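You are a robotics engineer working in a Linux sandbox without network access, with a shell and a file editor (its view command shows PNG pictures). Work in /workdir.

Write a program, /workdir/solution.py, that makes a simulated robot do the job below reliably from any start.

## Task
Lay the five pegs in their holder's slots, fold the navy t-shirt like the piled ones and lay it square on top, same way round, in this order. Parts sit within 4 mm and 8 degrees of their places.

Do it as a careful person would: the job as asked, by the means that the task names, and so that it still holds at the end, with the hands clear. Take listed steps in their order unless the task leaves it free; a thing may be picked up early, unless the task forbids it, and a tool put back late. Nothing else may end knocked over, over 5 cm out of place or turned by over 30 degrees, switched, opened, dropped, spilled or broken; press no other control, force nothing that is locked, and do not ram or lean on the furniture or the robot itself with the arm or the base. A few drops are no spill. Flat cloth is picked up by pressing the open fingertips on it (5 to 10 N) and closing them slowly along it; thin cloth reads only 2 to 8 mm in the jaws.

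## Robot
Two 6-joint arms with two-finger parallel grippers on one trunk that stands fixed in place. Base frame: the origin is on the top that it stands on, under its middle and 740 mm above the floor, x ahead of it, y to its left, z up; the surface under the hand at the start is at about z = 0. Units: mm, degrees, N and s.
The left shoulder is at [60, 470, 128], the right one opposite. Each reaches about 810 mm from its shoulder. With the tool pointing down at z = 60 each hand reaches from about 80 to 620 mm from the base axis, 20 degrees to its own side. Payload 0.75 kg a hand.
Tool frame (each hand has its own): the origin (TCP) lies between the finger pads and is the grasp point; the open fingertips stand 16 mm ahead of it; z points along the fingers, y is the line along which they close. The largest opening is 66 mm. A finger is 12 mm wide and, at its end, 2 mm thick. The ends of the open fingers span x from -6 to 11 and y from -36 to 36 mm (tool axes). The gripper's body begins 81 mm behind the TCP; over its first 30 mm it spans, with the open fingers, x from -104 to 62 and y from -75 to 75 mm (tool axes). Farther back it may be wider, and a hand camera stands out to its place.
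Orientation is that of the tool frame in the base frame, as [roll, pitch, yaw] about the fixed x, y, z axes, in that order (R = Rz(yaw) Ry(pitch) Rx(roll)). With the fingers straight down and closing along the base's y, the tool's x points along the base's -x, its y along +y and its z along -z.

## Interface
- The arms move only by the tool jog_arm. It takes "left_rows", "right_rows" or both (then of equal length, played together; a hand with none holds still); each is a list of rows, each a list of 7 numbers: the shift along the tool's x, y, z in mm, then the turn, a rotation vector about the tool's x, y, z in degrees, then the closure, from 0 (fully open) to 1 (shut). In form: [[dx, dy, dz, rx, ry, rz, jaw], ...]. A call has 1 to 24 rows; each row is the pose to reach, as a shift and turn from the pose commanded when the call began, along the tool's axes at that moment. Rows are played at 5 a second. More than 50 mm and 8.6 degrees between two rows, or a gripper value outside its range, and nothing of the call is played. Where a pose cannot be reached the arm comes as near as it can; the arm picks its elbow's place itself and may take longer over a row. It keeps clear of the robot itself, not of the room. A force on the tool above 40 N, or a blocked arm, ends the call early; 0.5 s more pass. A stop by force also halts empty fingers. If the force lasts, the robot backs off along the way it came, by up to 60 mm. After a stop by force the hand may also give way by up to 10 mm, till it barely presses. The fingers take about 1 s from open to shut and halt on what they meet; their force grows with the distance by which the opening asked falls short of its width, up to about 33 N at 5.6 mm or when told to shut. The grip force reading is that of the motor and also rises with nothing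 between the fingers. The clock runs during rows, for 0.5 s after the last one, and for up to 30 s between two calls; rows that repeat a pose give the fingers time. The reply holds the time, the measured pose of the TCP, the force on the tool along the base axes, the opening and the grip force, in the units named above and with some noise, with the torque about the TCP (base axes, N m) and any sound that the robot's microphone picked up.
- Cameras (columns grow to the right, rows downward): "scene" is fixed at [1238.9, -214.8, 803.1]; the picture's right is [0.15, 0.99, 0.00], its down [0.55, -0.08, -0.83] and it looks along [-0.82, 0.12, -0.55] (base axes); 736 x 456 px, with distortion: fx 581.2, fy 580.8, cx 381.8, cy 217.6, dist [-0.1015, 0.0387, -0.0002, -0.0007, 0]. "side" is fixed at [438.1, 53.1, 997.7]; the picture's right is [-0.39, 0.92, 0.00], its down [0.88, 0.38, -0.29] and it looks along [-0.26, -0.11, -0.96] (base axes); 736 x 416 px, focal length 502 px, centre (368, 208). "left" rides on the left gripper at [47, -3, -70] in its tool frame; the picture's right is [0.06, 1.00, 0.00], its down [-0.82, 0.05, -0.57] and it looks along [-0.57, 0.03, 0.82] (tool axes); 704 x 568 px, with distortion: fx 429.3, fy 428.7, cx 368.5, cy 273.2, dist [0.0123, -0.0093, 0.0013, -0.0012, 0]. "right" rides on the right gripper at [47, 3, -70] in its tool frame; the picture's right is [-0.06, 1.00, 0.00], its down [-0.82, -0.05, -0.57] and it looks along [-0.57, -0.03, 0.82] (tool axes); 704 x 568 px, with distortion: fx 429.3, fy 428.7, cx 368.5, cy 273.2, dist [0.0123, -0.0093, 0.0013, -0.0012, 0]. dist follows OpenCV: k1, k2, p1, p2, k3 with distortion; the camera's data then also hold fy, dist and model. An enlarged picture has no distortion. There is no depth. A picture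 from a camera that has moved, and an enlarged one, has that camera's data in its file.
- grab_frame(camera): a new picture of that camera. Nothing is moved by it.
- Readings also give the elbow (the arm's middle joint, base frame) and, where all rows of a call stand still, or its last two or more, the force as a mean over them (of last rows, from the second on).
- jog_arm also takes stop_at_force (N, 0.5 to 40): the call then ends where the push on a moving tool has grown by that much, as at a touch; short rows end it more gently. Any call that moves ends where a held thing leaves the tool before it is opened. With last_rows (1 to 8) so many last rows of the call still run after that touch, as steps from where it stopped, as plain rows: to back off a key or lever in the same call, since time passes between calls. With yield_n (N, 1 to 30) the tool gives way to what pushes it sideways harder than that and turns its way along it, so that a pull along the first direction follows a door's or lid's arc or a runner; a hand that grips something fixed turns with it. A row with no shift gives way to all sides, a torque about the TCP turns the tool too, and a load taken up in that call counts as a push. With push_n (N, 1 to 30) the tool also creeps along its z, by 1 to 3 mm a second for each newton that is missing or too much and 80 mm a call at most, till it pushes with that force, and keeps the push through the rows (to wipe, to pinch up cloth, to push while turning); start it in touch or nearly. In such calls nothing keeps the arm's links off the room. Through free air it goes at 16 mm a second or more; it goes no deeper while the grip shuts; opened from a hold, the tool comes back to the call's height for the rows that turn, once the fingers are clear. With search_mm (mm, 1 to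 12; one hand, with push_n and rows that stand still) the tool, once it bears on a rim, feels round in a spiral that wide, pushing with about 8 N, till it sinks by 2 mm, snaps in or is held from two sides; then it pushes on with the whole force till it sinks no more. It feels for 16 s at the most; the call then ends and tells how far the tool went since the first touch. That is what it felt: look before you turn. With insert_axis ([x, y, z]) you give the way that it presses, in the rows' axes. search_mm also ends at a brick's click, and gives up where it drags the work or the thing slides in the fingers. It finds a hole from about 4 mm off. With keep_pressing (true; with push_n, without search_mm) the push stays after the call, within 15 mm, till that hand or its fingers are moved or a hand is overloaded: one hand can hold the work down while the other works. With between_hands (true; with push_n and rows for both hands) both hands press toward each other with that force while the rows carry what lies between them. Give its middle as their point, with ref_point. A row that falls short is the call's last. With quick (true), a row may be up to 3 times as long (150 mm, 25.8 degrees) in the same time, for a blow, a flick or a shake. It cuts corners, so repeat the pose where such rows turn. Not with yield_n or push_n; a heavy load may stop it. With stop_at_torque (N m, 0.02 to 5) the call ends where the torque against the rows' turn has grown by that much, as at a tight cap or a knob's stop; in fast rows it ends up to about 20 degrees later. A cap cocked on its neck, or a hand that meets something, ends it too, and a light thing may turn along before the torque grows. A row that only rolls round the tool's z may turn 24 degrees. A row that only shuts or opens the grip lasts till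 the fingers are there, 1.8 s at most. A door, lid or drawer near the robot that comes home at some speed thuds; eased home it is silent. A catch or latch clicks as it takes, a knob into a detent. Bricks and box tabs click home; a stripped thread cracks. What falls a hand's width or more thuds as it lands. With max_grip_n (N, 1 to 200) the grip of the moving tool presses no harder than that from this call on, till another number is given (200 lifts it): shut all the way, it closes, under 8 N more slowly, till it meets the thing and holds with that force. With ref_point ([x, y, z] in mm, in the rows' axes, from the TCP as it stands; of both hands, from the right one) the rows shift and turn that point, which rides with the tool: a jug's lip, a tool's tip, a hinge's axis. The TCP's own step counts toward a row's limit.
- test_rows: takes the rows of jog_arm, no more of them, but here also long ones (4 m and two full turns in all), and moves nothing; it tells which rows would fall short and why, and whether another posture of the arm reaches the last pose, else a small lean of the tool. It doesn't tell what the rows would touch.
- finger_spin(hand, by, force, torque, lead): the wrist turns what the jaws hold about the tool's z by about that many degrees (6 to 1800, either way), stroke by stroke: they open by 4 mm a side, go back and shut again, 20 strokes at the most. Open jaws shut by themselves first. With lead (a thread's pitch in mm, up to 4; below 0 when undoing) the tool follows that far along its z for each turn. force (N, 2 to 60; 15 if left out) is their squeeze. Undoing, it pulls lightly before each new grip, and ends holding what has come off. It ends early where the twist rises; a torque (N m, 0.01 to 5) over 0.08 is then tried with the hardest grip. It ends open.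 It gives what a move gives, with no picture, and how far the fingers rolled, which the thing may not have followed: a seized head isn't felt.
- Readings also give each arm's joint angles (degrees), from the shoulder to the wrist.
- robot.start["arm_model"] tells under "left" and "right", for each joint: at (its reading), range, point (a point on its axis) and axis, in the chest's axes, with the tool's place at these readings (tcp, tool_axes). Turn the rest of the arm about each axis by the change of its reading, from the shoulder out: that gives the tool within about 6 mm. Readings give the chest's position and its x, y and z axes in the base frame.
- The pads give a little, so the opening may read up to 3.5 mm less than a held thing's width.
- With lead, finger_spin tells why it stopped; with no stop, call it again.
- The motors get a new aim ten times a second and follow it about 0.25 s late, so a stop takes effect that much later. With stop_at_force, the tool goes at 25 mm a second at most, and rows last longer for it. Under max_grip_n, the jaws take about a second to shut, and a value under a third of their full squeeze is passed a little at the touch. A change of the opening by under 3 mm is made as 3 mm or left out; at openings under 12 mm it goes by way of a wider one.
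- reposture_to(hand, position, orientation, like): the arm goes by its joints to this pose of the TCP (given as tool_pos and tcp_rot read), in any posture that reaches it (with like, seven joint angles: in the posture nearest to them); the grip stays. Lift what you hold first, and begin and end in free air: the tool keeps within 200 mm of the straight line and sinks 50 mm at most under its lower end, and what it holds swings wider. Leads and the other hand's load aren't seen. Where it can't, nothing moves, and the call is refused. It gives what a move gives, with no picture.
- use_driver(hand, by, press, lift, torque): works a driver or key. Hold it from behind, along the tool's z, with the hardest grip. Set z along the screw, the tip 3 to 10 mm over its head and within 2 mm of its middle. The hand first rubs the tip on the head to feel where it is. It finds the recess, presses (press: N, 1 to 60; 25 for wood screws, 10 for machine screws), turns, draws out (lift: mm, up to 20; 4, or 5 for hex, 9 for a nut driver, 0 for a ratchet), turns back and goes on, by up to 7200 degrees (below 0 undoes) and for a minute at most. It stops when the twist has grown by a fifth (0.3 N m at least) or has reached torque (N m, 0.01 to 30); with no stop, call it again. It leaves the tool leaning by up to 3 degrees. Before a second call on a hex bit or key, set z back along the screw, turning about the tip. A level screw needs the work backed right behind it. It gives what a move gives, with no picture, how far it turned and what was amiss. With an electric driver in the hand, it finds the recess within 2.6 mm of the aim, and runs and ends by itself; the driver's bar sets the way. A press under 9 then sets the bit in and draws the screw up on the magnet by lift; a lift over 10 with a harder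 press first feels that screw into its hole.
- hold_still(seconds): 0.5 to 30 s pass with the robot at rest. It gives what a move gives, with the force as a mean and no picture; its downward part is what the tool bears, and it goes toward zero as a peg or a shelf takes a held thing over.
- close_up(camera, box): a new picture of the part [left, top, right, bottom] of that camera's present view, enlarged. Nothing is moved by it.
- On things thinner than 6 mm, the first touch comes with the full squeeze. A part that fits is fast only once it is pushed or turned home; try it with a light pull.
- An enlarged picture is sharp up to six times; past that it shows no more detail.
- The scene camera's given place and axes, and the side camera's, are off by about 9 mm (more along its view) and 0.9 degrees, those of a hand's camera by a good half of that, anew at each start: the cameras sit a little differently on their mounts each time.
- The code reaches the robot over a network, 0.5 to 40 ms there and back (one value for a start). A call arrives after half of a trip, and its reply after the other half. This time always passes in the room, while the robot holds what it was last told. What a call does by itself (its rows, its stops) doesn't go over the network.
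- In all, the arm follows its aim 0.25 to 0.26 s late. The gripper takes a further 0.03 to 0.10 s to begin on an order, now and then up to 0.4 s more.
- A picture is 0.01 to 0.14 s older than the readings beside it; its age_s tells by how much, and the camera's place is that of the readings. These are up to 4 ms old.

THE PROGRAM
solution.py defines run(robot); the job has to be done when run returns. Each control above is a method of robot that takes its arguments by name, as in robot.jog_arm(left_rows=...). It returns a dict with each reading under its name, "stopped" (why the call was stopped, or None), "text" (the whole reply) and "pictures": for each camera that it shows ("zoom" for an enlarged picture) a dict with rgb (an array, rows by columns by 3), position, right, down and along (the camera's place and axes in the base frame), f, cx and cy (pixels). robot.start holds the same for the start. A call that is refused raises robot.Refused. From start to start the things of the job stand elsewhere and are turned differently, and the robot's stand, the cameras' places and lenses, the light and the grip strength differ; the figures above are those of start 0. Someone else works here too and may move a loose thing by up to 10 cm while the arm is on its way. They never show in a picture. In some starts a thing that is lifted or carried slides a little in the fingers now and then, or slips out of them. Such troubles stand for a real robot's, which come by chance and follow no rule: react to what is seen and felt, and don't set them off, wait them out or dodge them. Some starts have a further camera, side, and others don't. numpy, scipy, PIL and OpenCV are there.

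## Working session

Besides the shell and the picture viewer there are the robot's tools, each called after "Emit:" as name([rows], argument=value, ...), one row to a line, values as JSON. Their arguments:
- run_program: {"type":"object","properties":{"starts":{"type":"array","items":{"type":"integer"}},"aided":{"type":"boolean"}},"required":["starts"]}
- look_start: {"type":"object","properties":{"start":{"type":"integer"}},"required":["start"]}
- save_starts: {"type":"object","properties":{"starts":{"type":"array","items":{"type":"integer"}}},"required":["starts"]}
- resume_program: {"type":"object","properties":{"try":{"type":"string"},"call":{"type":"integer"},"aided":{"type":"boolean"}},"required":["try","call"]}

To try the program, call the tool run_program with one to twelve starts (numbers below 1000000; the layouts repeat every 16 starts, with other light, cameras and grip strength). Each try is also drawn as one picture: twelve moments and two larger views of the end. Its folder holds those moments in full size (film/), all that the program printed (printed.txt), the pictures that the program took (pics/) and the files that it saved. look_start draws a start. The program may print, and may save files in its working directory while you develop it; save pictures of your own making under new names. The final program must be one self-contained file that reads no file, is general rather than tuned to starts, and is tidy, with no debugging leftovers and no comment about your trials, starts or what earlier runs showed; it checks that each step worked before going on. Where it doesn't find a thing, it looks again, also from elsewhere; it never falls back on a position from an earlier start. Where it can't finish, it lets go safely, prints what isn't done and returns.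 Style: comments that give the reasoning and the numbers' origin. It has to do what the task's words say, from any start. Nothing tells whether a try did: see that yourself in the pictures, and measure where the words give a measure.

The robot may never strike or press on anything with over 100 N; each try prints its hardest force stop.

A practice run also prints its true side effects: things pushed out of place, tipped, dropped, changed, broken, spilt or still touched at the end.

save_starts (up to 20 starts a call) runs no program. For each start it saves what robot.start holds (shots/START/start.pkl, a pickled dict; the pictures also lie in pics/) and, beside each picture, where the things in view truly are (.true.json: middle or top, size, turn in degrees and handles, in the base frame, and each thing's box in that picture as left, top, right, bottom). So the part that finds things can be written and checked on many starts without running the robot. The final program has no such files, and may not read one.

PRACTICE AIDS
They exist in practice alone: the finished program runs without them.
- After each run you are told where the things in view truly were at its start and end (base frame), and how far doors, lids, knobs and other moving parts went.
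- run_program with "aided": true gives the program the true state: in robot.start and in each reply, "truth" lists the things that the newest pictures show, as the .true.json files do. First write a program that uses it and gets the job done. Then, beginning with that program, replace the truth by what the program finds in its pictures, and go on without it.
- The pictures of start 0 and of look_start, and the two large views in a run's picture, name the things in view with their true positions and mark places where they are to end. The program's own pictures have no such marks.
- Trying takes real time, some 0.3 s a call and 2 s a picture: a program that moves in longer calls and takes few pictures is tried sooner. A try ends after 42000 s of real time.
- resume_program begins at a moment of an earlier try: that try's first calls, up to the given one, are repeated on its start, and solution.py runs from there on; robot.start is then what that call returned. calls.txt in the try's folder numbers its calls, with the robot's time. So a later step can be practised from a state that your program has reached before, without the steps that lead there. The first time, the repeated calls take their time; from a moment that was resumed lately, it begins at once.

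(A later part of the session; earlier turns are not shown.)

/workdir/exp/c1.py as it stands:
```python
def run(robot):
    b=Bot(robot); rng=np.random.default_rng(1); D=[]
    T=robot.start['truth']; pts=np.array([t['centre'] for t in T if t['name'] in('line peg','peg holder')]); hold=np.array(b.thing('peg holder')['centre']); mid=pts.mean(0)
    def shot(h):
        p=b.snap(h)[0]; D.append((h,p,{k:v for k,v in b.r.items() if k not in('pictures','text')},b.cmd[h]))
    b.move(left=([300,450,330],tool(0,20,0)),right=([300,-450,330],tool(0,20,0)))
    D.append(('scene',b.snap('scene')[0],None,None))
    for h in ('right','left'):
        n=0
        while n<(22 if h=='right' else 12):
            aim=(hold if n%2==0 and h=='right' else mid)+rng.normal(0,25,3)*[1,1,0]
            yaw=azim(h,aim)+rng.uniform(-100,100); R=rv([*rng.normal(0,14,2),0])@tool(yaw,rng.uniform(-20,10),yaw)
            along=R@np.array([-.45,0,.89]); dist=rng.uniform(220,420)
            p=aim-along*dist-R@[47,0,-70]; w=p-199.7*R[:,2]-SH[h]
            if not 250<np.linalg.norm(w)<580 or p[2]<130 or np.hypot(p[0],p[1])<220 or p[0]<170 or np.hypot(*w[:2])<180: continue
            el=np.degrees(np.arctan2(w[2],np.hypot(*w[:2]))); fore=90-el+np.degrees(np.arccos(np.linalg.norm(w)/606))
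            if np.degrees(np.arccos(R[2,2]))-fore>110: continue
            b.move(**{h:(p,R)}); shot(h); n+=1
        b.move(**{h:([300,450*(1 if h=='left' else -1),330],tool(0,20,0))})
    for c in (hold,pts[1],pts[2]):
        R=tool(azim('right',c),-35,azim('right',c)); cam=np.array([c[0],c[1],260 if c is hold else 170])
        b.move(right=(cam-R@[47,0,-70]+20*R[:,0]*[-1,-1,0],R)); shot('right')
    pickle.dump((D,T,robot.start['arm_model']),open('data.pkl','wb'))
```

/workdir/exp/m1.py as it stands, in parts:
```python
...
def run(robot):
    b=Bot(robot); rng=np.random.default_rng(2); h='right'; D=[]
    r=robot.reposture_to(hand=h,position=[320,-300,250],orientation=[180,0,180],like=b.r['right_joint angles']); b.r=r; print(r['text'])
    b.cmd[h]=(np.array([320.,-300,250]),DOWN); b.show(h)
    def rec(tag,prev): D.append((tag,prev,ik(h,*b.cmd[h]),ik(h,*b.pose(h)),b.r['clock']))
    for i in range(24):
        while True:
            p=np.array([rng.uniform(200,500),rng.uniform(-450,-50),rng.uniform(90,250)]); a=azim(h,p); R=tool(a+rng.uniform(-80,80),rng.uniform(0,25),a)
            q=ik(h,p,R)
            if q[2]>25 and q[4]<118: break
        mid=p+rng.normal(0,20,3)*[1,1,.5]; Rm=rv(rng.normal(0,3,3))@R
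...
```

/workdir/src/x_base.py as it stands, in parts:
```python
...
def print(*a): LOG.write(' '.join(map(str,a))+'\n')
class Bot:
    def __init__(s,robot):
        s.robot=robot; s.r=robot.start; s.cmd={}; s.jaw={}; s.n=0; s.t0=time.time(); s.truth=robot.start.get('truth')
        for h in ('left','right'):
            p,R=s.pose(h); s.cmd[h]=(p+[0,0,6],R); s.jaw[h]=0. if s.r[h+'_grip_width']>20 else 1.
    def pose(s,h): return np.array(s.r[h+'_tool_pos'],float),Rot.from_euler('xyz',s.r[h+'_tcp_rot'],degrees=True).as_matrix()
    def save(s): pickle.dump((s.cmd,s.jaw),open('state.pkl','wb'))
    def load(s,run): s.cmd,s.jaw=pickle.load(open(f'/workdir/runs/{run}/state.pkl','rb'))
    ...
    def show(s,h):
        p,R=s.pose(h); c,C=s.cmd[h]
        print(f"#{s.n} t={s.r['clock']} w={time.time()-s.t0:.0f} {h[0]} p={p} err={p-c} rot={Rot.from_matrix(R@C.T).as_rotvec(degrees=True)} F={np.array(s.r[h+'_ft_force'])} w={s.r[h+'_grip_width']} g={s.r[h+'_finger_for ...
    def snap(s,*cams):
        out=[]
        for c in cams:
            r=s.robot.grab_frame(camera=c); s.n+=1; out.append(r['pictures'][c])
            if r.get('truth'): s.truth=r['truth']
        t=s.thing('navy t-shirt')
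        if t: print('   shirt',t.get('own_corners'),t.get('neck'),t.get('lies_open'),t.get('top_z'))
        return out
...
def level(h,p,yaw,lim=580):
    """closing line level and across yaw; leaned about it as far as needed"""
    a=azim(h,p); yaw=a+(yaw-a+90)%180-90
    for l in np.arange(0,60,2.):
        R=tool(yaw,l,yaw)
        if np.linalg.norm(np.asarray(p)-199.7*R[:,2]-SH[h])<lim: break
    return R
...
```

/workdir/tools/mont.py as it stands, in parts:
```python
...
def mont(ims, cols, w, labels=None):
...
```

```bash
mkdir -p /workdir/src && cd /workdir && mv src/x_base.py exp/x_base.py && cat > src/10_geometry.py <<'E'
"""Lay five pegs in their holder, fold the navy t-shirt and lay it on the pile.

Lengths are in mm and angles in degrees, in the base frame unless said otherwise.
A pose is a 4 x 4 matrix. The table top is z = 0.
"""
import itertools
from functools import cached_property

import cv2
import numpy as np
from scipy.ndimage import map_coordinates
from scipy.optimize import least_squares
from scipy.spatial.transform import Rotation


class Setback(Exception):
    """A step did not work out. The caller looks again and starts the step anew."""


# ------------------------------------------------------------------ geometry

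def frame(position=(0, 0, 0), turn=(0, 0, 0)):
    """The pose with this origin and this rotation vector."""
    pose = np.eye(4)
    pose[:3, :3] = cv2.Rodrigues(np.radians(np.asarray(turn, float)))[0]
    pose[:3, 3] = position
    return pose


def flat(place, yaw, z=0.0):
    """The pose of a thing that lies level."""
    return frame((place[0], place[1], z), (0, 0, yaw))


def nudged(pose, change):
    """The pose shifted and turned along its own axes (three numbers each)."""
    return pose @ frame(change[:3], change[3:6])


def inverse(pose):
    return np.linalg.inv(pose)


def carry(pose, points):
    """Points given in a pose's own axes, as seen from outside it."""
    return np.asarray(points, float) @ pose[:3, :3].T + pose[:3, 3]


def turn_of(pose):
    return np.degrees(cv2.Rodrigues(np.ascontiguousarray(pose[:3, :3]))[0].ravel())


def norm(vector):
    return float(np.linalg.norm(vector))


def heading(vector):
    return float(np.degrees(np.arctan2(vector[1], vector[0])))


def toward(angle):
    """The level unit vector with this heading."""
    return np.array([np.cos(np.radians(angle)), np.sin(np.radians(angle))])


def yaw_of(pose):
    return heading(pose[:2, 0])


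def wrap(angle, period=360):
    return (angle + period / 2) % period - period / 2


def at_height(places, z):
    """Places on the table (the last axis holds x and y) raised to a height."""
    places = np.asarray(places, float)[..., :2]
    return np.concatenate([places, np.full(places.shape[:-1] + (1,), float(z))], -1)


E
cat > src/20_arm.py <<'E'
# ---------------------------------------------------------------------- arms

# From robot.start["arm_model"]: with all joints at zero an arm stands straight up.
SHOULDERS = {"left": np.array([60.0, 470, 128]), "right": np.array([60.0, -470, 128])}
UPPER_ARM, FOREARM, HAND = 305.9, 300.0, 199.7
JOINT_AXES = np.eye(3)[[2, 1, 1, 2, 1, 2]]
LINKS = (0, 0, UPPER_ARM, FOREARM, 0, 0)
# The joints' ranges less some 5 degrees; the elbow stays 18 degrees short of straight.
JOINT_LOW = np.array([-170, -85, 18, -170, -100, -170])
JOINT_HIGH = np.array([170, 77, 160, 170, 121, 170])
# Rough masses (kg) and their centres on the upper arm, the forearm and the hand.
MASSES = ((1, 0.8, (0, 0, 153)), (2, 0.8, (0, 0, 150)), (5, 0.9, (-15, 0, 70)))
# The soft joints rest this far below their command per N m of that weight,
# and friction keeps them this far behind it (degrees, from command less reading).
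DROOP = np.array([0, 0.12, 0.16, 0.5, 0.5, 0])
FRICTION = np.array([0.3, 0.55, 0.6, 0.22, 0.24, 0.33])

TIP = np.array([3.3, 0, 16])  # between the fingertips, in the tool frame
FULL_OPENING = 66.0
FINGERS_DOWN = frame(turn=(0, 180, 0))


def joint_frames(joints):
    """Each joint's pose about the shoulder."""
    steps = (frame((0, 0, link), axis * angle)
             for link, axis, angle in zip(LINKS, JOINT_AXES, joints))
    return list(itertools.accumulate(steps, np.matmul))


def weight_torques(joints):
    """What the arm's own weight puts on each joint, in N m."""
    frames = np.array(joint_frames(joints))
    axes = np.einsum("jab,jb->ja", frames[:, :3, :3], JOINT_AXES)
    torques = np.zeros(6)
    for link, mass, centre in MASSES:
        lever = carry(frames[link], centre) - frames[:, :3, 3]
        moment = 9.8e-3 * mass * (lever[:, 0] * axes[:, 1] - lever[:, 1] * axes[:, 0])
        torques[:link + 1] += moment[:link + 1]
    return torques


def tool_pose(tip, yaw, lean):
    """Fingers down with the camera behind them as seen along yaw, then leaned.

    lean is a level vector: the way the fingers point, as long as the angle.
    """
    return (frame(tip, (lean[1], -lean[0], 0)) @ frame(turn=(0, 0, yaw))
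            @ FINGERS_DOWN @ frame(-TIP))


class Arm:
    """One arm: its kinematics, the errors of its readings and where it was sent."""

    # The errors of the readings, with their likely sizes: the joints' zeros, the
    # joints' give per N m, the place of the shoulder, and the camera's mount.
    ERROR_SIZES = np.array([1.5, 1.5, 1.5, 3, 3, 3] + [0.001, 0.15, 0.2, 1, 1.5, 0.001]
                           + [3, 3, 1.5] + [5, 5, 5, 0.4, 0.4, 0.4])

    def __init__(self, name, start):
        self.name = name
        self.side = 1 if name == "left" else -1
        self.shoulder = SHOULDERS[name]
        self.errors = np.zeros(len(self.ERROR_SIZES))
        self.joints = np.zeros(6)
        self.trim = np.zeros(6)
        self.take(start)
        self.mount = inverse(self.read) @ picture_pose(start["pictures"][name])
        self.command = self.read
        self.aim = dict(tip=self.tip, yaw=0.0, lean=np.zeros(2), opening=FULL_OPENING)

    def take(self, reply):
        """Keep this arm's readings from a reply."""
        self.read = frame(reply[self.name + "_tool_pos"])
        self.read[:3, :3] = Rotation.from_euler(
            "xyz", reply[self.name + "_tcp_rot"], degrees=True).as_matrix()
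        self.joints = self.joints_for(self.read)
        self.width = reply[self.name + "_grip_width"]
        self.force = np.array(reply[self.name + "_ft_force"], float)

    def forward(self, joints):
        return frame(self.shoulder) @ joint_frames(joints)[-1] @ frame((0, 0, HAND))

    def joints_for(self, pose):
        """Inverse kinematics, elbow up. Beyond its reach the elbow comes out straight."""
        wrist = pose[:3, 3] - HAND * pose[:3, 2] - self.shoulder
        cosine = (wrist @ wrist - UPPER_ARM ** 2 - FOREARM ** 2) / (2 * UPPER_ARM * FOREARM)
        elbow = np.degrees(np.arccos(np.clip(cosine, -1, 1)))
        waist = heading(wrist)
        pitch = (heading((wrist[2], norm(wrist[:2])))
                 - heading(FOREARM * toward(elbow) + (UPPER_ARM, 0)))
        rest = inverse(frame(turn=(0, 0, waist)) @ frame(turn=(0, pitch + elbow, 0))) @ pose
        twist, bend = heading(rest[:2, 2]), np.degrees(np.arccos(np.clip(rest[2, 2], -1, 1)))
        roll = heading((-rest[2, 0], rest[2, 1]))
        if abs(twist) > 120:  # the same pose with the wrist bent upward
            twist, bend, roll = wrap(twist + 180), -bend, wrap(roll + 180)
        return np.array([waist, pitch, elbow, twist, bend, roll])

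    def true_pose(self, joints, torques, errors):
        """Where the tool really is at these readings."""
        return frame(errors[12:15]) @ self.forward(joints + errors[:6] + errors[6:12] * torques)

    def readings_for(self, pose):
        """The readings at which the tool really has this pose."""
        joints = self.joints_for(frame(-self.errors[12:15]) @ pose)
        return joints - self.errors[:6] - self.errors[6:12] * weight_torques(joints)

    @property
    def pose(self):
        return self.true_pose(self.joints, weight_torques(self.joints), self.errors)

    @property
    def tip(self):
        return carry(self.pose, TIP)

    def bearing(self, place):
        return heading(np.asarray(place)[:2] - self.shoulder[:2])

    def reaches(self, pose):
        joints = self.joints_for(pose)
        read = joints - self.errors[:6]
        return joints[2] > JOINT_LOW[2] and all((JOINT_LOW - 3 < read) & (read < JOINT_HIGH))

    def lean_needed(self, tip, yaw, lean=(0, 0)):
        """The lean, with as much added away from the shoulder as the reach asks for."""
        outward = toward(self.bearing(tip))
        for extra in range(125):
            leaned = np.asarray(lean, float) + extra * outward
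            joints = self.joints_for(tool_pose(tip, yaw, leaned))
            if (joints[2] > JOINT_LOW[2] and joints[1] < JOINT_HIGH[1]
                    and joints[4] - self.errors[4] < JOINT_HIGH[4]):
                return leaned
        raise Setback(f"the {self.name} hand cannot reach {np.round(tip)}")

    def pose_for(self, aim):
        return tool_pose(aim["tip"], aim["yaw"],
                         self.lean_needed(aim["tip"], aim["yaw"], aim["lean"]))

    def commands_for(self, aims):
        """Poses to command so that the tool follows the aims despite droop and friction."""
        before, poses = self.joints, []
        for aim in aims:
            joints = self.readings_for(self.pose_for(aim))
            push = FRICTION * np.tanh(wrap(joints - before) / 0.15)
            poses.append(self.forward(joints + push + self.trim - DROOP * weight_torques(joints)))
            before = joints
        return poses

    def miss(self):
        """How far the readings put the fingertips from their aim."""
        return self.tip - self.aim["tip"]


def step(tip=None, yaw=None, lean=None, opening=None, rows=None):
    """One leg of a hand's path. What is left out stays; rows makes the leg last longer."""
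    given = dict(tip=tip, yaw=yaw, lean=lean, opening=opening, rows=rows)
    return {key: np.asarray(value, float) for key, value in given.items() if value is not None}


class Hands:
    """Moves one arm or both along paths of the fingertips."""

    # jog_arm allows 24 rows, and 50 mm and 8.6 degrees from one row to the next.
    ROWS, SHIFT, TURN = 24, 49.0, 8.4

    def __init__(self, robot):
        self.robot = robot
        self.left, self.right = Arm("left", robot.start), Arm("right", robot.start)
        self.both = (self.left, self.right)

    def take(self, reply):
        for arm in self.both:
            arm.take(reply)
        self.clock = reply["clock"]  #dev

    def anchor(self, arm):
        """Rows count from a command that no reading tells; reposture_to makes it known."""
        pose = arm.commands_for([arm.aim])[0]
        angles = Rotation.from_matrix(pose[:3, :3]).as_euler("xyz", degrees=True)
        now = self.robot.hold_still(seconds=0.5)[arm.name + "_joint angles"]
        try:
            self.take(self.robot.reposture_to(hand=arm.name, position=pose[:3, 3].tolist(),
                                              orientation=angles.tolist(), like=list(now)))
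            arm.command = pose
        except self.robot.Refused:
            log("anchor refused")  #dev
            pass

    def move(self, paths, stride=40.0, **options):
        """Play each arm's list of steps, leg by leg in time with the other's.

        stride is the fingertips' way per row, at five rows a second.
        Returns False if the robot ended the move early.
        """
        aims = self._sample(paths, stride)
        poses = {arm: arm.commands_for(aims[arm]) for arm in paths}
        rows = list(self._within_limits(aims, poses))
        for first in range(0, len(rows), self.ROWS):
            if not self._play(rows[first:first + self.ROWS], options):
                return False
        return True

    def go(self, arm, *steps, **options):
        return self.move({arm: steps}, **options)

    def settle(self, arm, tolerance, tries=4):
        """Work off what friction and droop have left. Only for a tool in free air."""
        for _ in range(tries):
            if norm(arm.miss()) < tolerance:
                break
            left_over = wrap(arm.readings_for(arm.pose_for(arm.aim)) - arm.joints)
            arm.trim = np.clip(arm.trim + 0.5 * left_over, -1.5, 1.5)
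            self.go(arm, step())

    def _sample(self, paths, stride):
        aims = {arm: [arm.aim] for arm in paths}
        for legs in itertools.zip_longest(*paths.values(), fillvalue={}):
            ends, count = {}, 1
            for arm, leg in zip(paths, legs):
                start = aims[arm][-1]
                end = ends[arm] = {key: leg.get(key, start[key]) for key in start}
                # The wrist rolls half a turn to either side of the arm's own bearing.
                bearing = arm.bearing(end["tip"])
                end["yaw"] = bearing + wrap(end["yaw"] - bearing)
                swing = np.hypot(end["yaw"] - start["yaw"], norm(end["lean"] - start["lean"]))
                count = max(count, norm(end["tip"] - start["tip"]) / stride, swing / 7.2,
                            leg.get("rows", 1))
            count = int(np.ceil(count))
            for arm, end in ends.items():
                start = aims[arm][-1]
                aims[arm] += [{key: start[key] + (end[key] - start[key]) * row / count
                               for key in start} for row in range(1, count + 1)]
        return {arm: path[1:] for arm, path in aims.items()}

    def _within_limits(self, aims, poses):
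        """Yield rows as {arm: (pose, aim)}, split where one would be too long."""
        last = {arm: arm.command for arm in aims}
        for row in range(len(next(iter(aims.values())))):
            changes = {}
            for arm in aims:
                change = inverse(last[arm]) @ poses[arm][row]
                changes[arm] = np.r_[change[:3, 3], turn_of(change)]
            parts = 1 + int(max(max(norm(change[:3]) / self.SHIFT, norm(change[3:]) / self.TURN)
                                for change in changes.values()))
            for part in range(1, parts + 1):
                yield {arm: (nudged(last[arm], changes[arm] * part / parts), aims[arm][row])
                       for arm in aims}
            last = {arm: poses[arm][row] for arm in aims}

    def _play(self, rows, options):
        arguments = {}
        for arm in rows[0]:
            changes = [(inverse(arm.command) @ row[arm][0], row[arm][1]) for row in rows]
            arguments[arm.name + "_rows"] = [
                [*change[:3, 3].tolist(), *turn_of(change).tolist(),
                 float(np.clip(1 - aim["opening"] / FULL_OPENING, 0, 1))]
                for change, aim in changes]
        reply = self.robot.jog_arm(**arguments, **options)
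        self.take(reply)
        for arm in rows[0]:
            arm.command, arm.aim = rows[-1][arm]
            log_move(arm, reply, len(rows))  #dev
            # After a stop or a shortfall the robot counts on from where the tool is.
            if reply["stopped"] or f"{arm.name} hand out of reach" in reply["text"]:
                arm.command = arm.forward(arm.joints)
            if reply["stopped"]:
                nearest = min((row[arm][1] for row in rows),
                              key=lambda aim: norm(aim["tip"] - arm.tip))
                arm.aim = dict(nearest, tip=arm.tip)
        return not reply["stopped"]


E
cat > src/30_sight.py <<'E'
# ------------------------------------------------------------------ pictures

def picture_pose(picture):
    pose = frame(picture["position"])
    axes = np.column_stack([picture["right"], picture["down"], picture["along"]])
    pose[:3, :3] = Rotation.from_matrix(axes).as_matrix()
    return pose


def blurred(image, sigma):
    return cv2.GaussianBlur(np.asarray(image, np.float32), (0, 0), sigma)


def disc(radius):
    return cv2.getStructuringElement(cv2.MORPH_ELLIPSE, (2 * radius + 1,) * 2)


def grown(mask, radius):
    return cv2.dilate(mask.astype(np.uint8), disc(radius)) > 0


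class Camera:
    """A camera with what has been learnt about it: its errors and its colour of wood."""

    def __init__(self, name, arm=None):
        self.name, self.arm = name, arm
        # A hand camera's errors are its arm's; the fixed one is off by 9 mm and 0.9 degrees.
        self.errors = arm.errors if arm else np.zeros(6)
        self.error_sizes = Arm.ERROR_SIZES if arm else np.array([8, 8, 14, 0.8, 0.8, 0.8])
        self.wood_samples = []
        self.fingers = None  # the pixels that the open fingers hide

    def learn_wood(self, view):
        """The table is the only large thing with clearly less blue than red."""
        wood = (view.blueness < -0.45) & (view.smooth[..., 1] > 60)
        if wood.mean() > 0.1:
            self.wood_samples.append([np.median(view.redness[wood]),
                                      np.median(view.blueness[wood])])

    @property
    def wood(self):
        return np.median(self.wood_samples or [[0.28, -0.75]], axis=0)


class View:
    """One picture: its geometry, and its pixels sorted by colour.

    Exposure and colour cast differ between cameras, so colours are told apart by the
    logarithms of channel ratios, counted from those of the wood in the same camera.
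    """

    def __init__(self, camera, picture):
        self.camera = camera
        self.rgb = picture["rgb"]
        self.matrix = np.array([[picture["f"], 0, picture["cx"]],
                                [0, picture.get("fy", picture["f"]), picture["cy"]], [0, 0, 1]])
        self.distortion = np.array(picture.get("dist", np.zeros(5)), float)
        self.given = picture_pose(picture)
        if camera.arm:
            self.joints = camera.arm.joints_for(self.given @ inverse(camera.arm.mount))
            self.torques = weight_torques(self.joints)
        self.place()

    def pose_with(self, errors):
        arm = self.camera.arm
        if not arm:
            return nudged(self.given, errors)
        return nudged(arm.true_pose(self.joints, self.torques, errors) @ arm.mount, errors[15:])

    def place(self):
        """Apply the camera's errors as now known."""
        self.pose = self.pose_with(self.camera.errors)

    @property
    def tool(self):
        """The pose of the tool that carried the camera."""
        return self.camera.arm.true_pose(self.joints, self.torques, self.camera.errors)

    def project(self, points, pose=None):
        """Pixels of points; what lies behind or far beside the camera lands far outside."""
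        pose = self.pose if pose is None else pose
        local = (np.asarray(points, float) - pose[:3, 3]) @ pose[:3, :3]
        depth = np.maximum(local[..., 2], 1e-3)
        x, y = np.clip(local[..., 0] / depth, -1.5, 1.5), np.clip(local[..., 1] / depth, -1.5, 1.5)
        k1, k2, p1, p2 = self.distortion[:4]
        square = x * x + y * y
        gain = 1 + k1 * square + k2 * square ** 2
        bent = np.stack([x * gain + 2 * p1 * x * y + p2 * (square + 2 * x * x),
                         y * gain + p1 * (square + 2 * y * y) + 2 * p2 * x * y], -1)
        return bent * np.diag(self.matrix)[:2] + self.matrix[:2, 2]

    def locate(self, pixels, z):
        """Where the pixels' rays meet the level z."""
        pixels = np.asarray(pixels, float).reshape(-1, 1, 2)
        rays = at_height(cv2.undistortPoints(pixels, self.matrix, self.distortion)[:, 0], 1)
        rays = rays @ self.pose[:3, :3].T
        eye = self.pose[:3, 3]
        return eye + rays * ((z - eye[2]) / np.minimum(rays[:, 2], -1e-3))[:, None]

    def pixels_per_mm(self, point):
        return self.matrix[0, 0] / max(20.0, (point - self.pose[:3, 3]) @ self.pose[:3, 2])

    def sample(self, image, points):
        """The image's values at a grid of points; zero outside the picture."""
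        pixels = self.project(points).astype(np.float32)
        return cv2.remap(np.asarray(image, np.float32), pixels[..., 0], pixels[..., 1],
                         cv2.INTER_LINEAR)

    @cached_property
    def smooth(self):
        return blurred(self.rgb, 0.7) + 4  # the 4 keeps grain in the dark from making colour

    @cached_property
    def redness(self):
        return np.log(self.smooth[..., 0] / self.smooth[..., 1])

    @cached_property
    def blueness(self):
        return np.log(self.smooth[..., 2] / self.smooth[..., 0])

    @cached_property
    def lit(self):
        """Not the black arms, the navy cloth or deep shadow."""
        red = self.smooth[..., 0]
        return red > 0.33 * np.percentile(red[::4, ::4], 90)

    @cached_property
    def orange(self):
        """From 0 for wood to 1 for a peg, which is about 0.45 redder."""
        return np.clip((self.redness - self.camera.wood[0] - 0.1) / 0.25, 0, 1) * self.lit

    @cached_property
    def grey(self):
        """The holder and the top of the pile, which are about 0.55 bluer than wood."""
        return (self.blueness > self.camera.wood[1] + 0.3) & self.lit & ~self.navy

    @cached_property
    def navy(self):
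        return blurred(self.blueness, 0.8) > self.camera.wood[1] + 0.85


# ------------------------------------------------- finding pegs and the holder

# Both as measured in the hand camera. The holder's x runs along its slots.
HOLDER_SIZE = np.array([92.0, 176.0])
RIM = 15.0
SLOT_SIZE = np.array([80.0, 26.0])
SLOT_OFFSETS = 34.0 * np.arange(-2, 3)
SLOT_FLOOR = 3.0
# A peg lies on its side, nose along +x: the jaws and the two prongs, each convex.
PEG_HEIGHT = 16.0
PEG_PARTS = ([(-3, 7.5), (19, 8.4), (38, 4.9), (38, -4.9), (19, -8.4), (-3, -7.5)],
             [(-38, 11.5), (-3, 7.5), (-3, 2.5), (-38, 8.7)],
             [(-38, -11.5), (-3, -7.5), (-3, -2.5), (-38, -8.7)])
# Where things may be: x and y from, x and y to.
WORK_AREA = np.array([[20.0, -640.0], [640.0, 820.0]])


def in_work_area(place):
    return bool(np.all((WORK_AREA[0] < place[:2]) & (place[:2] < WORK_AREA[1])))


class PegPatch:
    """The part of a picture round a peg, at 1 px per mm, to match a peg's silhouette with."""

    FINE = 4  # silhouettes are drawn this much finer and then averaged down

    def __init__(self, view, centre, reach=75, lowest=0.0):
        self.view = view
        self.parts = [np.vstack([at_height(part, lowest), at_height(part, PEG_HEIGHT)])
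                      for part in PEG_PARTS]
        self.scale = 1 / view.pixels_per_mm(centre)
        self.size = 2 * reach
        self.shift = reach - self.scale * view.project(centre)
        warp = np.column_stack([np.eye(2) * self.scale, self.shift])
        self.orange, self.known = (
            cv2.warpAffine(blurred(image, max(0.3, 0.4 / self.scale)), warp, (self.size,) * 2)
            for image in (view.orange, view.lit))

    def draw(self, pose):
        canvas = np.zeros((self.size * self.FINE,) * 2, np.uint8)
        for part in self.parts:
            pixels = self.view.project(carry(pose, part)) * self.scale + self.shift
            fine = np.round(16 * ((pixels + 0.5) * self.FINE - 0.5)).astype(np.int32)
            cv2.fillConvexPoly(canvas, cv2.convexHull(fine), 255, shift=4)
        return cv2.resize(canvas, (self.size,) * 2, interpolation=cv2.INTER_AREA) / np.float32(255)

    def search(self, centre):
        """The level pose that covers most orange and least else, in steps of 15 degrees."""
        evidence = blurred(2 * self.orange - self.known, 1.5)
        best, margin = (-np.inf, None), self.size // 2 - 50
        for yaw in range(0, 360, 15):
            pose = flat(centre, yaw, centre[2] - PEG_HEIGHT / 2)
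            template = self.draw(pose)[margin:-margin, margin:-margin]
            _, score, _, corner = cv2.minMaxLoc(cv2.matchTemplate(evidence, template, cv2.TM_CCORR))
            if score > best[0]:
                pixel = self.view.project(centre) + (np.array(corner) - margin) / self.scale
                best = (score, flat(self.view.locate(pixel, centre[2])[0], yaw, pose[2, 3]))
        return best[1]

    def fit(self, pose, sizes):
        """Gauss-Newton on the silhouette; sizes tell how far each number may be off."""
        sizes = np.array(sizes, float)
        free, change = np.flatnonzero(sizes), np.zeros(6)
        for sigma in (3, 3, 2, 1.3, 0.8, 0.8):
            def misfit(trial):
                drawn = self.draw(nudged(pose, trial))
                return blurred(drawn * self.known - self.orange, sigma).ravel()
            slopes = np.column_stack([misfit(change + delta) - misfit(change - delta)
                                      for delta in 0.5 * np.eye(6)[free]])
            prior = 3 / sizes[free] ** 2
            change[free] -= np.linalg.solve(slopes.T @ slopes + np.diag(prior),
                                            slopes.T @ misfit(change) + prior * change[free])
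        return nudged(pose, change)

    def judge(self, pose):
        """The share of the silhouette that is orange, and of a band round it that is not."""
        drawn = self.draw(pose)
        band = (grown(drawn > 0.5, 5) & ~grown(drawn > 0.5, 2)) * self.known
        return (float((drawn * self.orange).sum() / max(drawn.sum(), 1)),
                1 - float((band * self.orange).sum() / max(band.sum(), 1)))


def find_pegs(view, least=0.6):
    """Pegs lying on the table, as (pose, share of it that is seen)."""
    solid = grown(view.orange > 0.6, 1).astype(np.uint8)
    count, labels, stats, middles = cv2.connectedComponentsWithStats(solid)
    pegs = []
    for label in range(1, count):
        centre = view.locate(middles[label], PEG_HEIGHT / 2)[0]
        # A peg covers 900 to 1900 mm2, by the view; two may touch.
        area = stats[label, cv2.CC_STAT_AREA] / view.pixels_per_mm(centre) ** 2
        if not (in_work_area(centre) and 300 < area < 5000):
            continue
        patch = PegPatch(view, centre, reach=100 if area > 2000 else 75)
        for _ in range(2):
            pose = patch.fit(patch.search(centre), (15, 15, 0, 0, 0, 15))
            seen, clear = patch.judge(pose)
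            if seen < least or clear < 0.7:
                break
            if all(norm(pose[:2, 3] - other[:2, 3]) > 12 for other, _ in pegs):
                pegs.append((pose, seen))
            if area < 2000:
                break
            rest = ~grown(patch.draw(pose) > 0.5, 1)
            patch.orange, patch.known = patch.orange * rest, patch.known * rest
    return pegs


def rim_edges():
    """Points along the edges of the holder's top, and the way from the rim across each."""
    points, normals = [], []
    outlines = [(0, HOLDER_SIZE, 1)] + [(offset, SLOT_SIZE, -1) for offset in SLOT_OFFSETS]
    for (offset, size, outward), axis, side in itertools.product(outlines, (0, 1), (-1, 1)):
        across, along = side * np.eye(3)[axis], np.eye(3)[1 - axis]
        half = size[1 - axis] / 2 - 4
        for place in np.linspace(-half, half, int(half / 2.5) + 1):
            points.append(across * size[axis] / 2 + along * place + (0, offset, RIM))
            normals.append(across * outward)
    return np.array(points), np.array(normals)


def fit_holder(view, pose, sizes, ranges=(4, 3, 2, 1.5, 1)):
    """Fit the rims' edges, searched for within ranges (mm) of where they should be.

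    Returns the pose and the edge points that bear it out, or None.
    """
    points, normals = rim_edges()
    sizes, change = np.array(sizes, float) + 1e-4, np.zeros(6)
    # The rims are the bluest thing about; an edge against a finger or a peg is no rim's.
    blue = np.log(view.smooth[..., 2])
    blocked = grown(~view.lit | (view.orange > 0.5), 2).astype(np.float32)
    for reach in ranges:
        now = nudged(pose, change)
        reach = max(reach, 2 / view.pixels_per_mm(now[:3, 3]))
        offsets = np.linspace(-reach, reach, 25)
        lines = carry(now, points[:, None] + offsets[:, None] * normals[:, None])
        pixels = view.project(lines)
        drop = -np.gradient(map_coordinates(blue, pixels.T[::-1], order=1).T, axis=1)
        drop = cv2.blur(drop, (3, 1))
        edge, every = drop.argmax(1), np.arange(len(points))
        found = pixels[every, edge]
        usable = ((edge > 0) & (edge < 24) & (np.maximum(drop, 0).sum(1) > 0.08)
                  & (map_coordinates(blocked, found.T[::-1], order=1, cval=1) < 0.5))
        if usable.sum() < 40:
            return None
        along = view.project(carry(now, points + np.cross(normals, (0, 0, 1)))) - pixels[:, 12]
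        across = along[usable, ::-1] * (1, -1) / np.linalg.norm(along[usable], axis=1)[:, None]
        noise = max(0.4, 0.2 * view.pixels_per_mm(now[:3, 3]))

        def misfit(trial):
            shown = view.project(carry(nudged(pose, trial), points[usable]))
            return ((shown - found[usable]) * across).sum(1) / noise
        change = sizes * least_squares(lambda scaled: np.r_[misfit(scaled * sizes), 3 * scaled],
                                       change / sizes, loss="soft_l1", f_scale=1.5).x
    good = np.abs(misfit(change)) < 2
    if good.mean() < 0.6 or (np.abs(normals[usable][good]).sum(0)[:2] < 6).any():
        return None
    return nudged(pose, change), points[usable][good]


def search_holder(view, area=WORK_AREA):
    """The holder's rough pose: bright rims in a grey oblong, in the picture seen from above."""
    cell = 2.0
    grid = np.stack(np.meshgrid(*(np.arange(low, high, cell) for low, high in area.T)), -1)
    grid = at_height(grid, RIM)
    known = view.sample(view.lit & (view.orange < 0.5), grid)
    blue = view.sample(np.log(view.smooth[..., 2]), grid)
    ridges = np.clip(blue - blurred(blue * known, 2.5) / (blurred(known, 2.5) + 1e-3), -0.15, 0.15)
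    grey = view.sample(view.grey, grid)
    layers = np.dstack([ridges * grey / 0.15, 2 * grey - known]).astype(np.float32)
    half = 56
    local = cell * np.stack(np.meshgrid(*[np.arange(-half, half + 1)] * 2), -1)
    best = (0, None)
    for yaw in range(0, 180, 4):
        x, y = np.abs(local @ toward(yaw)), np.abs(local @ toward(yaw + 90))
        beyond = np.maximum(x - HOLDER_SIZE[0] / 2, y - HOLDER_SIZE[1] / 2)
        slot = (x < SLOT_SIZE[0] / 2) & (np.abs(wrap(y, 34)) < SLOT_SIZE[1] / 2)
        rims = (beyond < 0) & ~slot
        template = np.dstack([4 * (rims - blurred(rims, 2.5)) * (beyond < 0),
                              1.0 * (beyond < 0) - 2 * ((beyond > 0) & (beyond < 14))])
        scores = cv2.matchTemplate(layers, template.astype(np.float32), cv2.TM_CCORR)
        _, score, _, (column, row) = cv2.minMaxLoc(scores)
        if score > best[0]:
            best = (score, flat(grid[row + half, column + half], yaw))
    return best[1]


def find_holder(view, near=None, sizes=(8, 8, 3, 0.7, 0.7, 5)):
    """The holder's pose and its edge points that were seen, or None."""
    area = WORK_AREA if near is None else near[:2, 3] + np.array([[-240], [240]])
    rough = search_holder(view, area)
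    return None if rough is None else fit_holder(view, rough, sizes)


E
cat > tools/t_find.py <<'E'
import sys, glob, pickle, json, time
exec(''.join(open(f).read() for f in ['src/10_geometry.py','src/20_arm.py','src/30_sight.py']))
np.set_printoptions(precision=1,suppress=True,linewidth=200)
ims=[]
for i in range(16):
    d=pickle.load(open(f'shots/{i}/start.pkl','rb'))
    T=json.load(open(f'shots/{i}/pics/000_scene.true.json'))['things']
    for name in sys.argv[1:]:
        cam=Camera(name,Arm(name,d) if name!='scene' else None); v=View(cam,d['pictures'][name]); cam.learn_wood(v)
        t0=time.time(); P=find_pegs(v); t1=time.time(); H=find_holder(v,sizes=(8,8,15,3,3,5)); t2=time.time()
        tp=[t for t in T if t['name']=='line peg']; th=[t for t in T if t['name']=='peg holder']
        out=[]
        for p,s in P:
            t=min(tp,key=lambda t:norm(p[:2,3]-t['centre'][:2])); out.append(f"{p[:2,3]-t['centre'][:2]} {wrap(yaw_of(p)-t['yaw']):.0f} {s:.2f}")
        print(i,name,cam.wood.round(2).tolist(),f'{t1-t0:.2f} {t2-t1:.2f}',len(P),'|'.join(out),'H',None if H is None else (H[0][:3,3]-[*th[0]['centre'][:2],0],round(wrap(yaw_of(H[0])-th[0]['yaw'],180),1),len(H[1])))
        im=np.ascontiguousarray(v.rgb[...,::-1]).copy()
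        for p,s in P:
            for part in PEG_PARTS: cv2.polylines(im,[v.project(carry(p,at_height(part,16))).round().astype('i4')],True,(0,255,0))
        if H:
            for u in v.project(carry(*H)): im[int(u[1]+.5)%len(im),int(u[0]+.5)%im.shape[1]]=(0,0,255)
        ims.append(im)
sys.path.insert(0,'tools'); from mont import mont
cv2.imwrite('v/a.png',mont(ims,4,480))
E
python3 tools/t_find.py scene
```

```text
0 scene [0.25999999046325684, -0.6899999976158142] 0.48 0.79 5 [18.   0.2] -1 0.84|[13.8  1.7] -1 0.81|[12.7  1.8] -0 0.82|[14.5 -0.5] -1 0.83|[10.5  2.8] -2 0.83 H (array([ 0.5,  4. , -7.7]), -0.1, 282)
1 scene [0.3100000023841858, -0.7699999809265137] 0.30 0.84 5 [ 4.3 -1.1] 0 0.71|[ 4.3 -1.3] -0 0.83|[ 5.5 -0.8] -0 0.82|[3.8 0.5] 0 0.75|[ 3.6 -2.1] -0 0.76 H (array([ 4.9,  0.4, -0.9]), -0.3, 285)
2 scene [0.20000000298023224, -0.6399999856948853] 0.28 0.75 5 [-12.3   0. ] 2 0.88|[-14.6   8. ] 1 0.91|[-7.9  6.6] 1 0.90|[-3.8  7.3] 0 0.83|[-5.5  9.2] 1 0.91 H (array([ 2.9, 13.1, 11. ]), -0.1, 292)
3 scene [0.28999999165534973, -0.7400000095367432] 0.31 0.85 5 [-13.3 -17.8] -0 0.83|[-12.6 -18.1] 1 0.84|[-12.9 -16.3] 0 0.81|[-11.2 -16. ] 0 0.82|[ -9.7 -15.5] 0 0.80 H (array([ -8.9, -19. ,   2.9]), 1.1, 287)
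4 scene [0.25, -0.6800000071525574] 0.44 0.87 5 [11.5 -2.6] -1 0.86|[13.3 -2.2] 0 0.77|[ 8.4 -2.5] 0 0.84|[ 8.3 -1.8] -0 0.82|[ 7.4 -2.4] -1 0.85 H (array([ 5.2, -7. , -6.7]), 0.2, 272)
5 scene [0.25, -0.75] 0.28 0.86 5 [ 2.9 -2.6] 0 0.85|[ 0.8 -6.2] 2 0.86|[-1.2 -4.3] 1 0.81|[0.6 1.2] 0 0.80|[-3.9 -4.4] 1 0.85 H (array([ -7.6,  -5.1, -10.5]), -0.0, 291)
6 scene [0.23000000417232513, -0.6299999952316284] 0.25 0.93 5 [-26.1 -17. ] 0 0.84|[-20.4 -12. ] -1 0.90|[-16.3 -12.6] 0 0.79|[-15.7 -15.9] -1 0.90|[-15.2 -13.7] 0 0.85 H (array([ -8.4, -10.5,  16.5]), -0.2, 288)
7 scene [0.23999999463558197, -0.6800000071525574] 0.51 0.85 5 [11.3 -1.7] 1 0.70|[ 7.8 -1.2] 1 0.80|[7.3 4.6] 1 0.83|[3.7 1.2] 1 0.84|[ 1.2 -1.5] 0 0.86 H (array([ -0.5,  -2.6, -12. ]), 1.1, 286)
8 scene [0.25999999046325684, -0.6700000166893005] 0.31 0.84 5 [18.6 -3.6] -2 0.70|[17.4 -3.7] 0 0.83|[15.5 -2.2] -0 0.81|[14.9 -3.4] 1 0.80|[16.4 -4.1] -1 0.71 H (array([15.9, -3.8,  2.9]), -0.0, 292)
9 scene [0.30000001192092896, -0.800000011920929] 0.33 0.84 5 [  4.3 -10.2] 1 0.86|[ 4.1 -9.5] -0 0.87|[ 3.3 -8.9] 0 0.80|[ 3.9 -8.2] 0 0.85|[ 4.3 -8.7] 0 0.82 H (array([ 5.6, -8.2,  2.5]), -0.1, 292)
10 scene [0.30000001192092896, -0.7699999809265137] 0.28 0.69 5 [-9.5 16. ] -0 0.86|[-7.8 15.6] -0 0.83|[-7.8 16. ] -0 0.86|[-9.7 15.3] -0 0.87|[-7.  13.9] 0 0.85 H (array([-6.4, 11. ,  5.3]), 0.3, 291)
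11 scene [0.25, -0.699999988079071] 0.28 0.82 5 [-13.4   4.5] -1 0.86|[-12.6   2.5] -0 0.87|[-13.4  -0.1] -0 0.88|[-12.   1.] -1 0.89|[-10.5   2.3] -0 0.88 H (array([-11.6,   3.2,   5.3]), -1.0, 290)
12 scene [0.2800000011920929, -0.7400000095367432] 0.37 0.77 5 [ 4.2 15.5] -0 0.86|[ 3.  14.2] -0 0.85|[ 3.9 12.4] -0 0.85|[ 1.1 12.3] -1 0.86|[2.5 9.6] -0 0.86 H (array([ 1. , 13.9, -4.4]), -0.1, 286)
13 scene [0.27000001072883606, -0.6600000262260437] 0.30 0.79 5 [-33.8 -23.8] 1 0.88|[-29.3 -17.6] 1 0.77|[-28.5 -19.3] 1 0.86|[-27.9 -15.3] 2 0.76|[-21.6 -14.6] 1 0.87 H (array([-13.4, -10.8,  11.8]), 1.2, 288)
14 scene [0.25, -0.6800000071525574] 0.33 0.83 5 [  9.7 -17.9] -0 0.84|[  9.5 -17.3] 1 0.72|[  7.5 -20.3] 0 0.78|[  9.  -16.9] 0 0.84|[  9.3 -14.5] 1 0.80 H (array([ 13. , -16. ,   2.2]), 1.2, 280)
15 scene [0.23000000417232513, -0.6399999856948853] 0.28 0.76 5 [-14.7 -37.9] -0 0.75|[-13.5 -37.6] -0 0.81|[-13.4 -36.8] -0 0.74|[-14. -37.] -0 0.80|[-13.4 -35.8] -0 0.80 H (array([ -8.6, -37. ,  10.2]), 0.2, 269)
```

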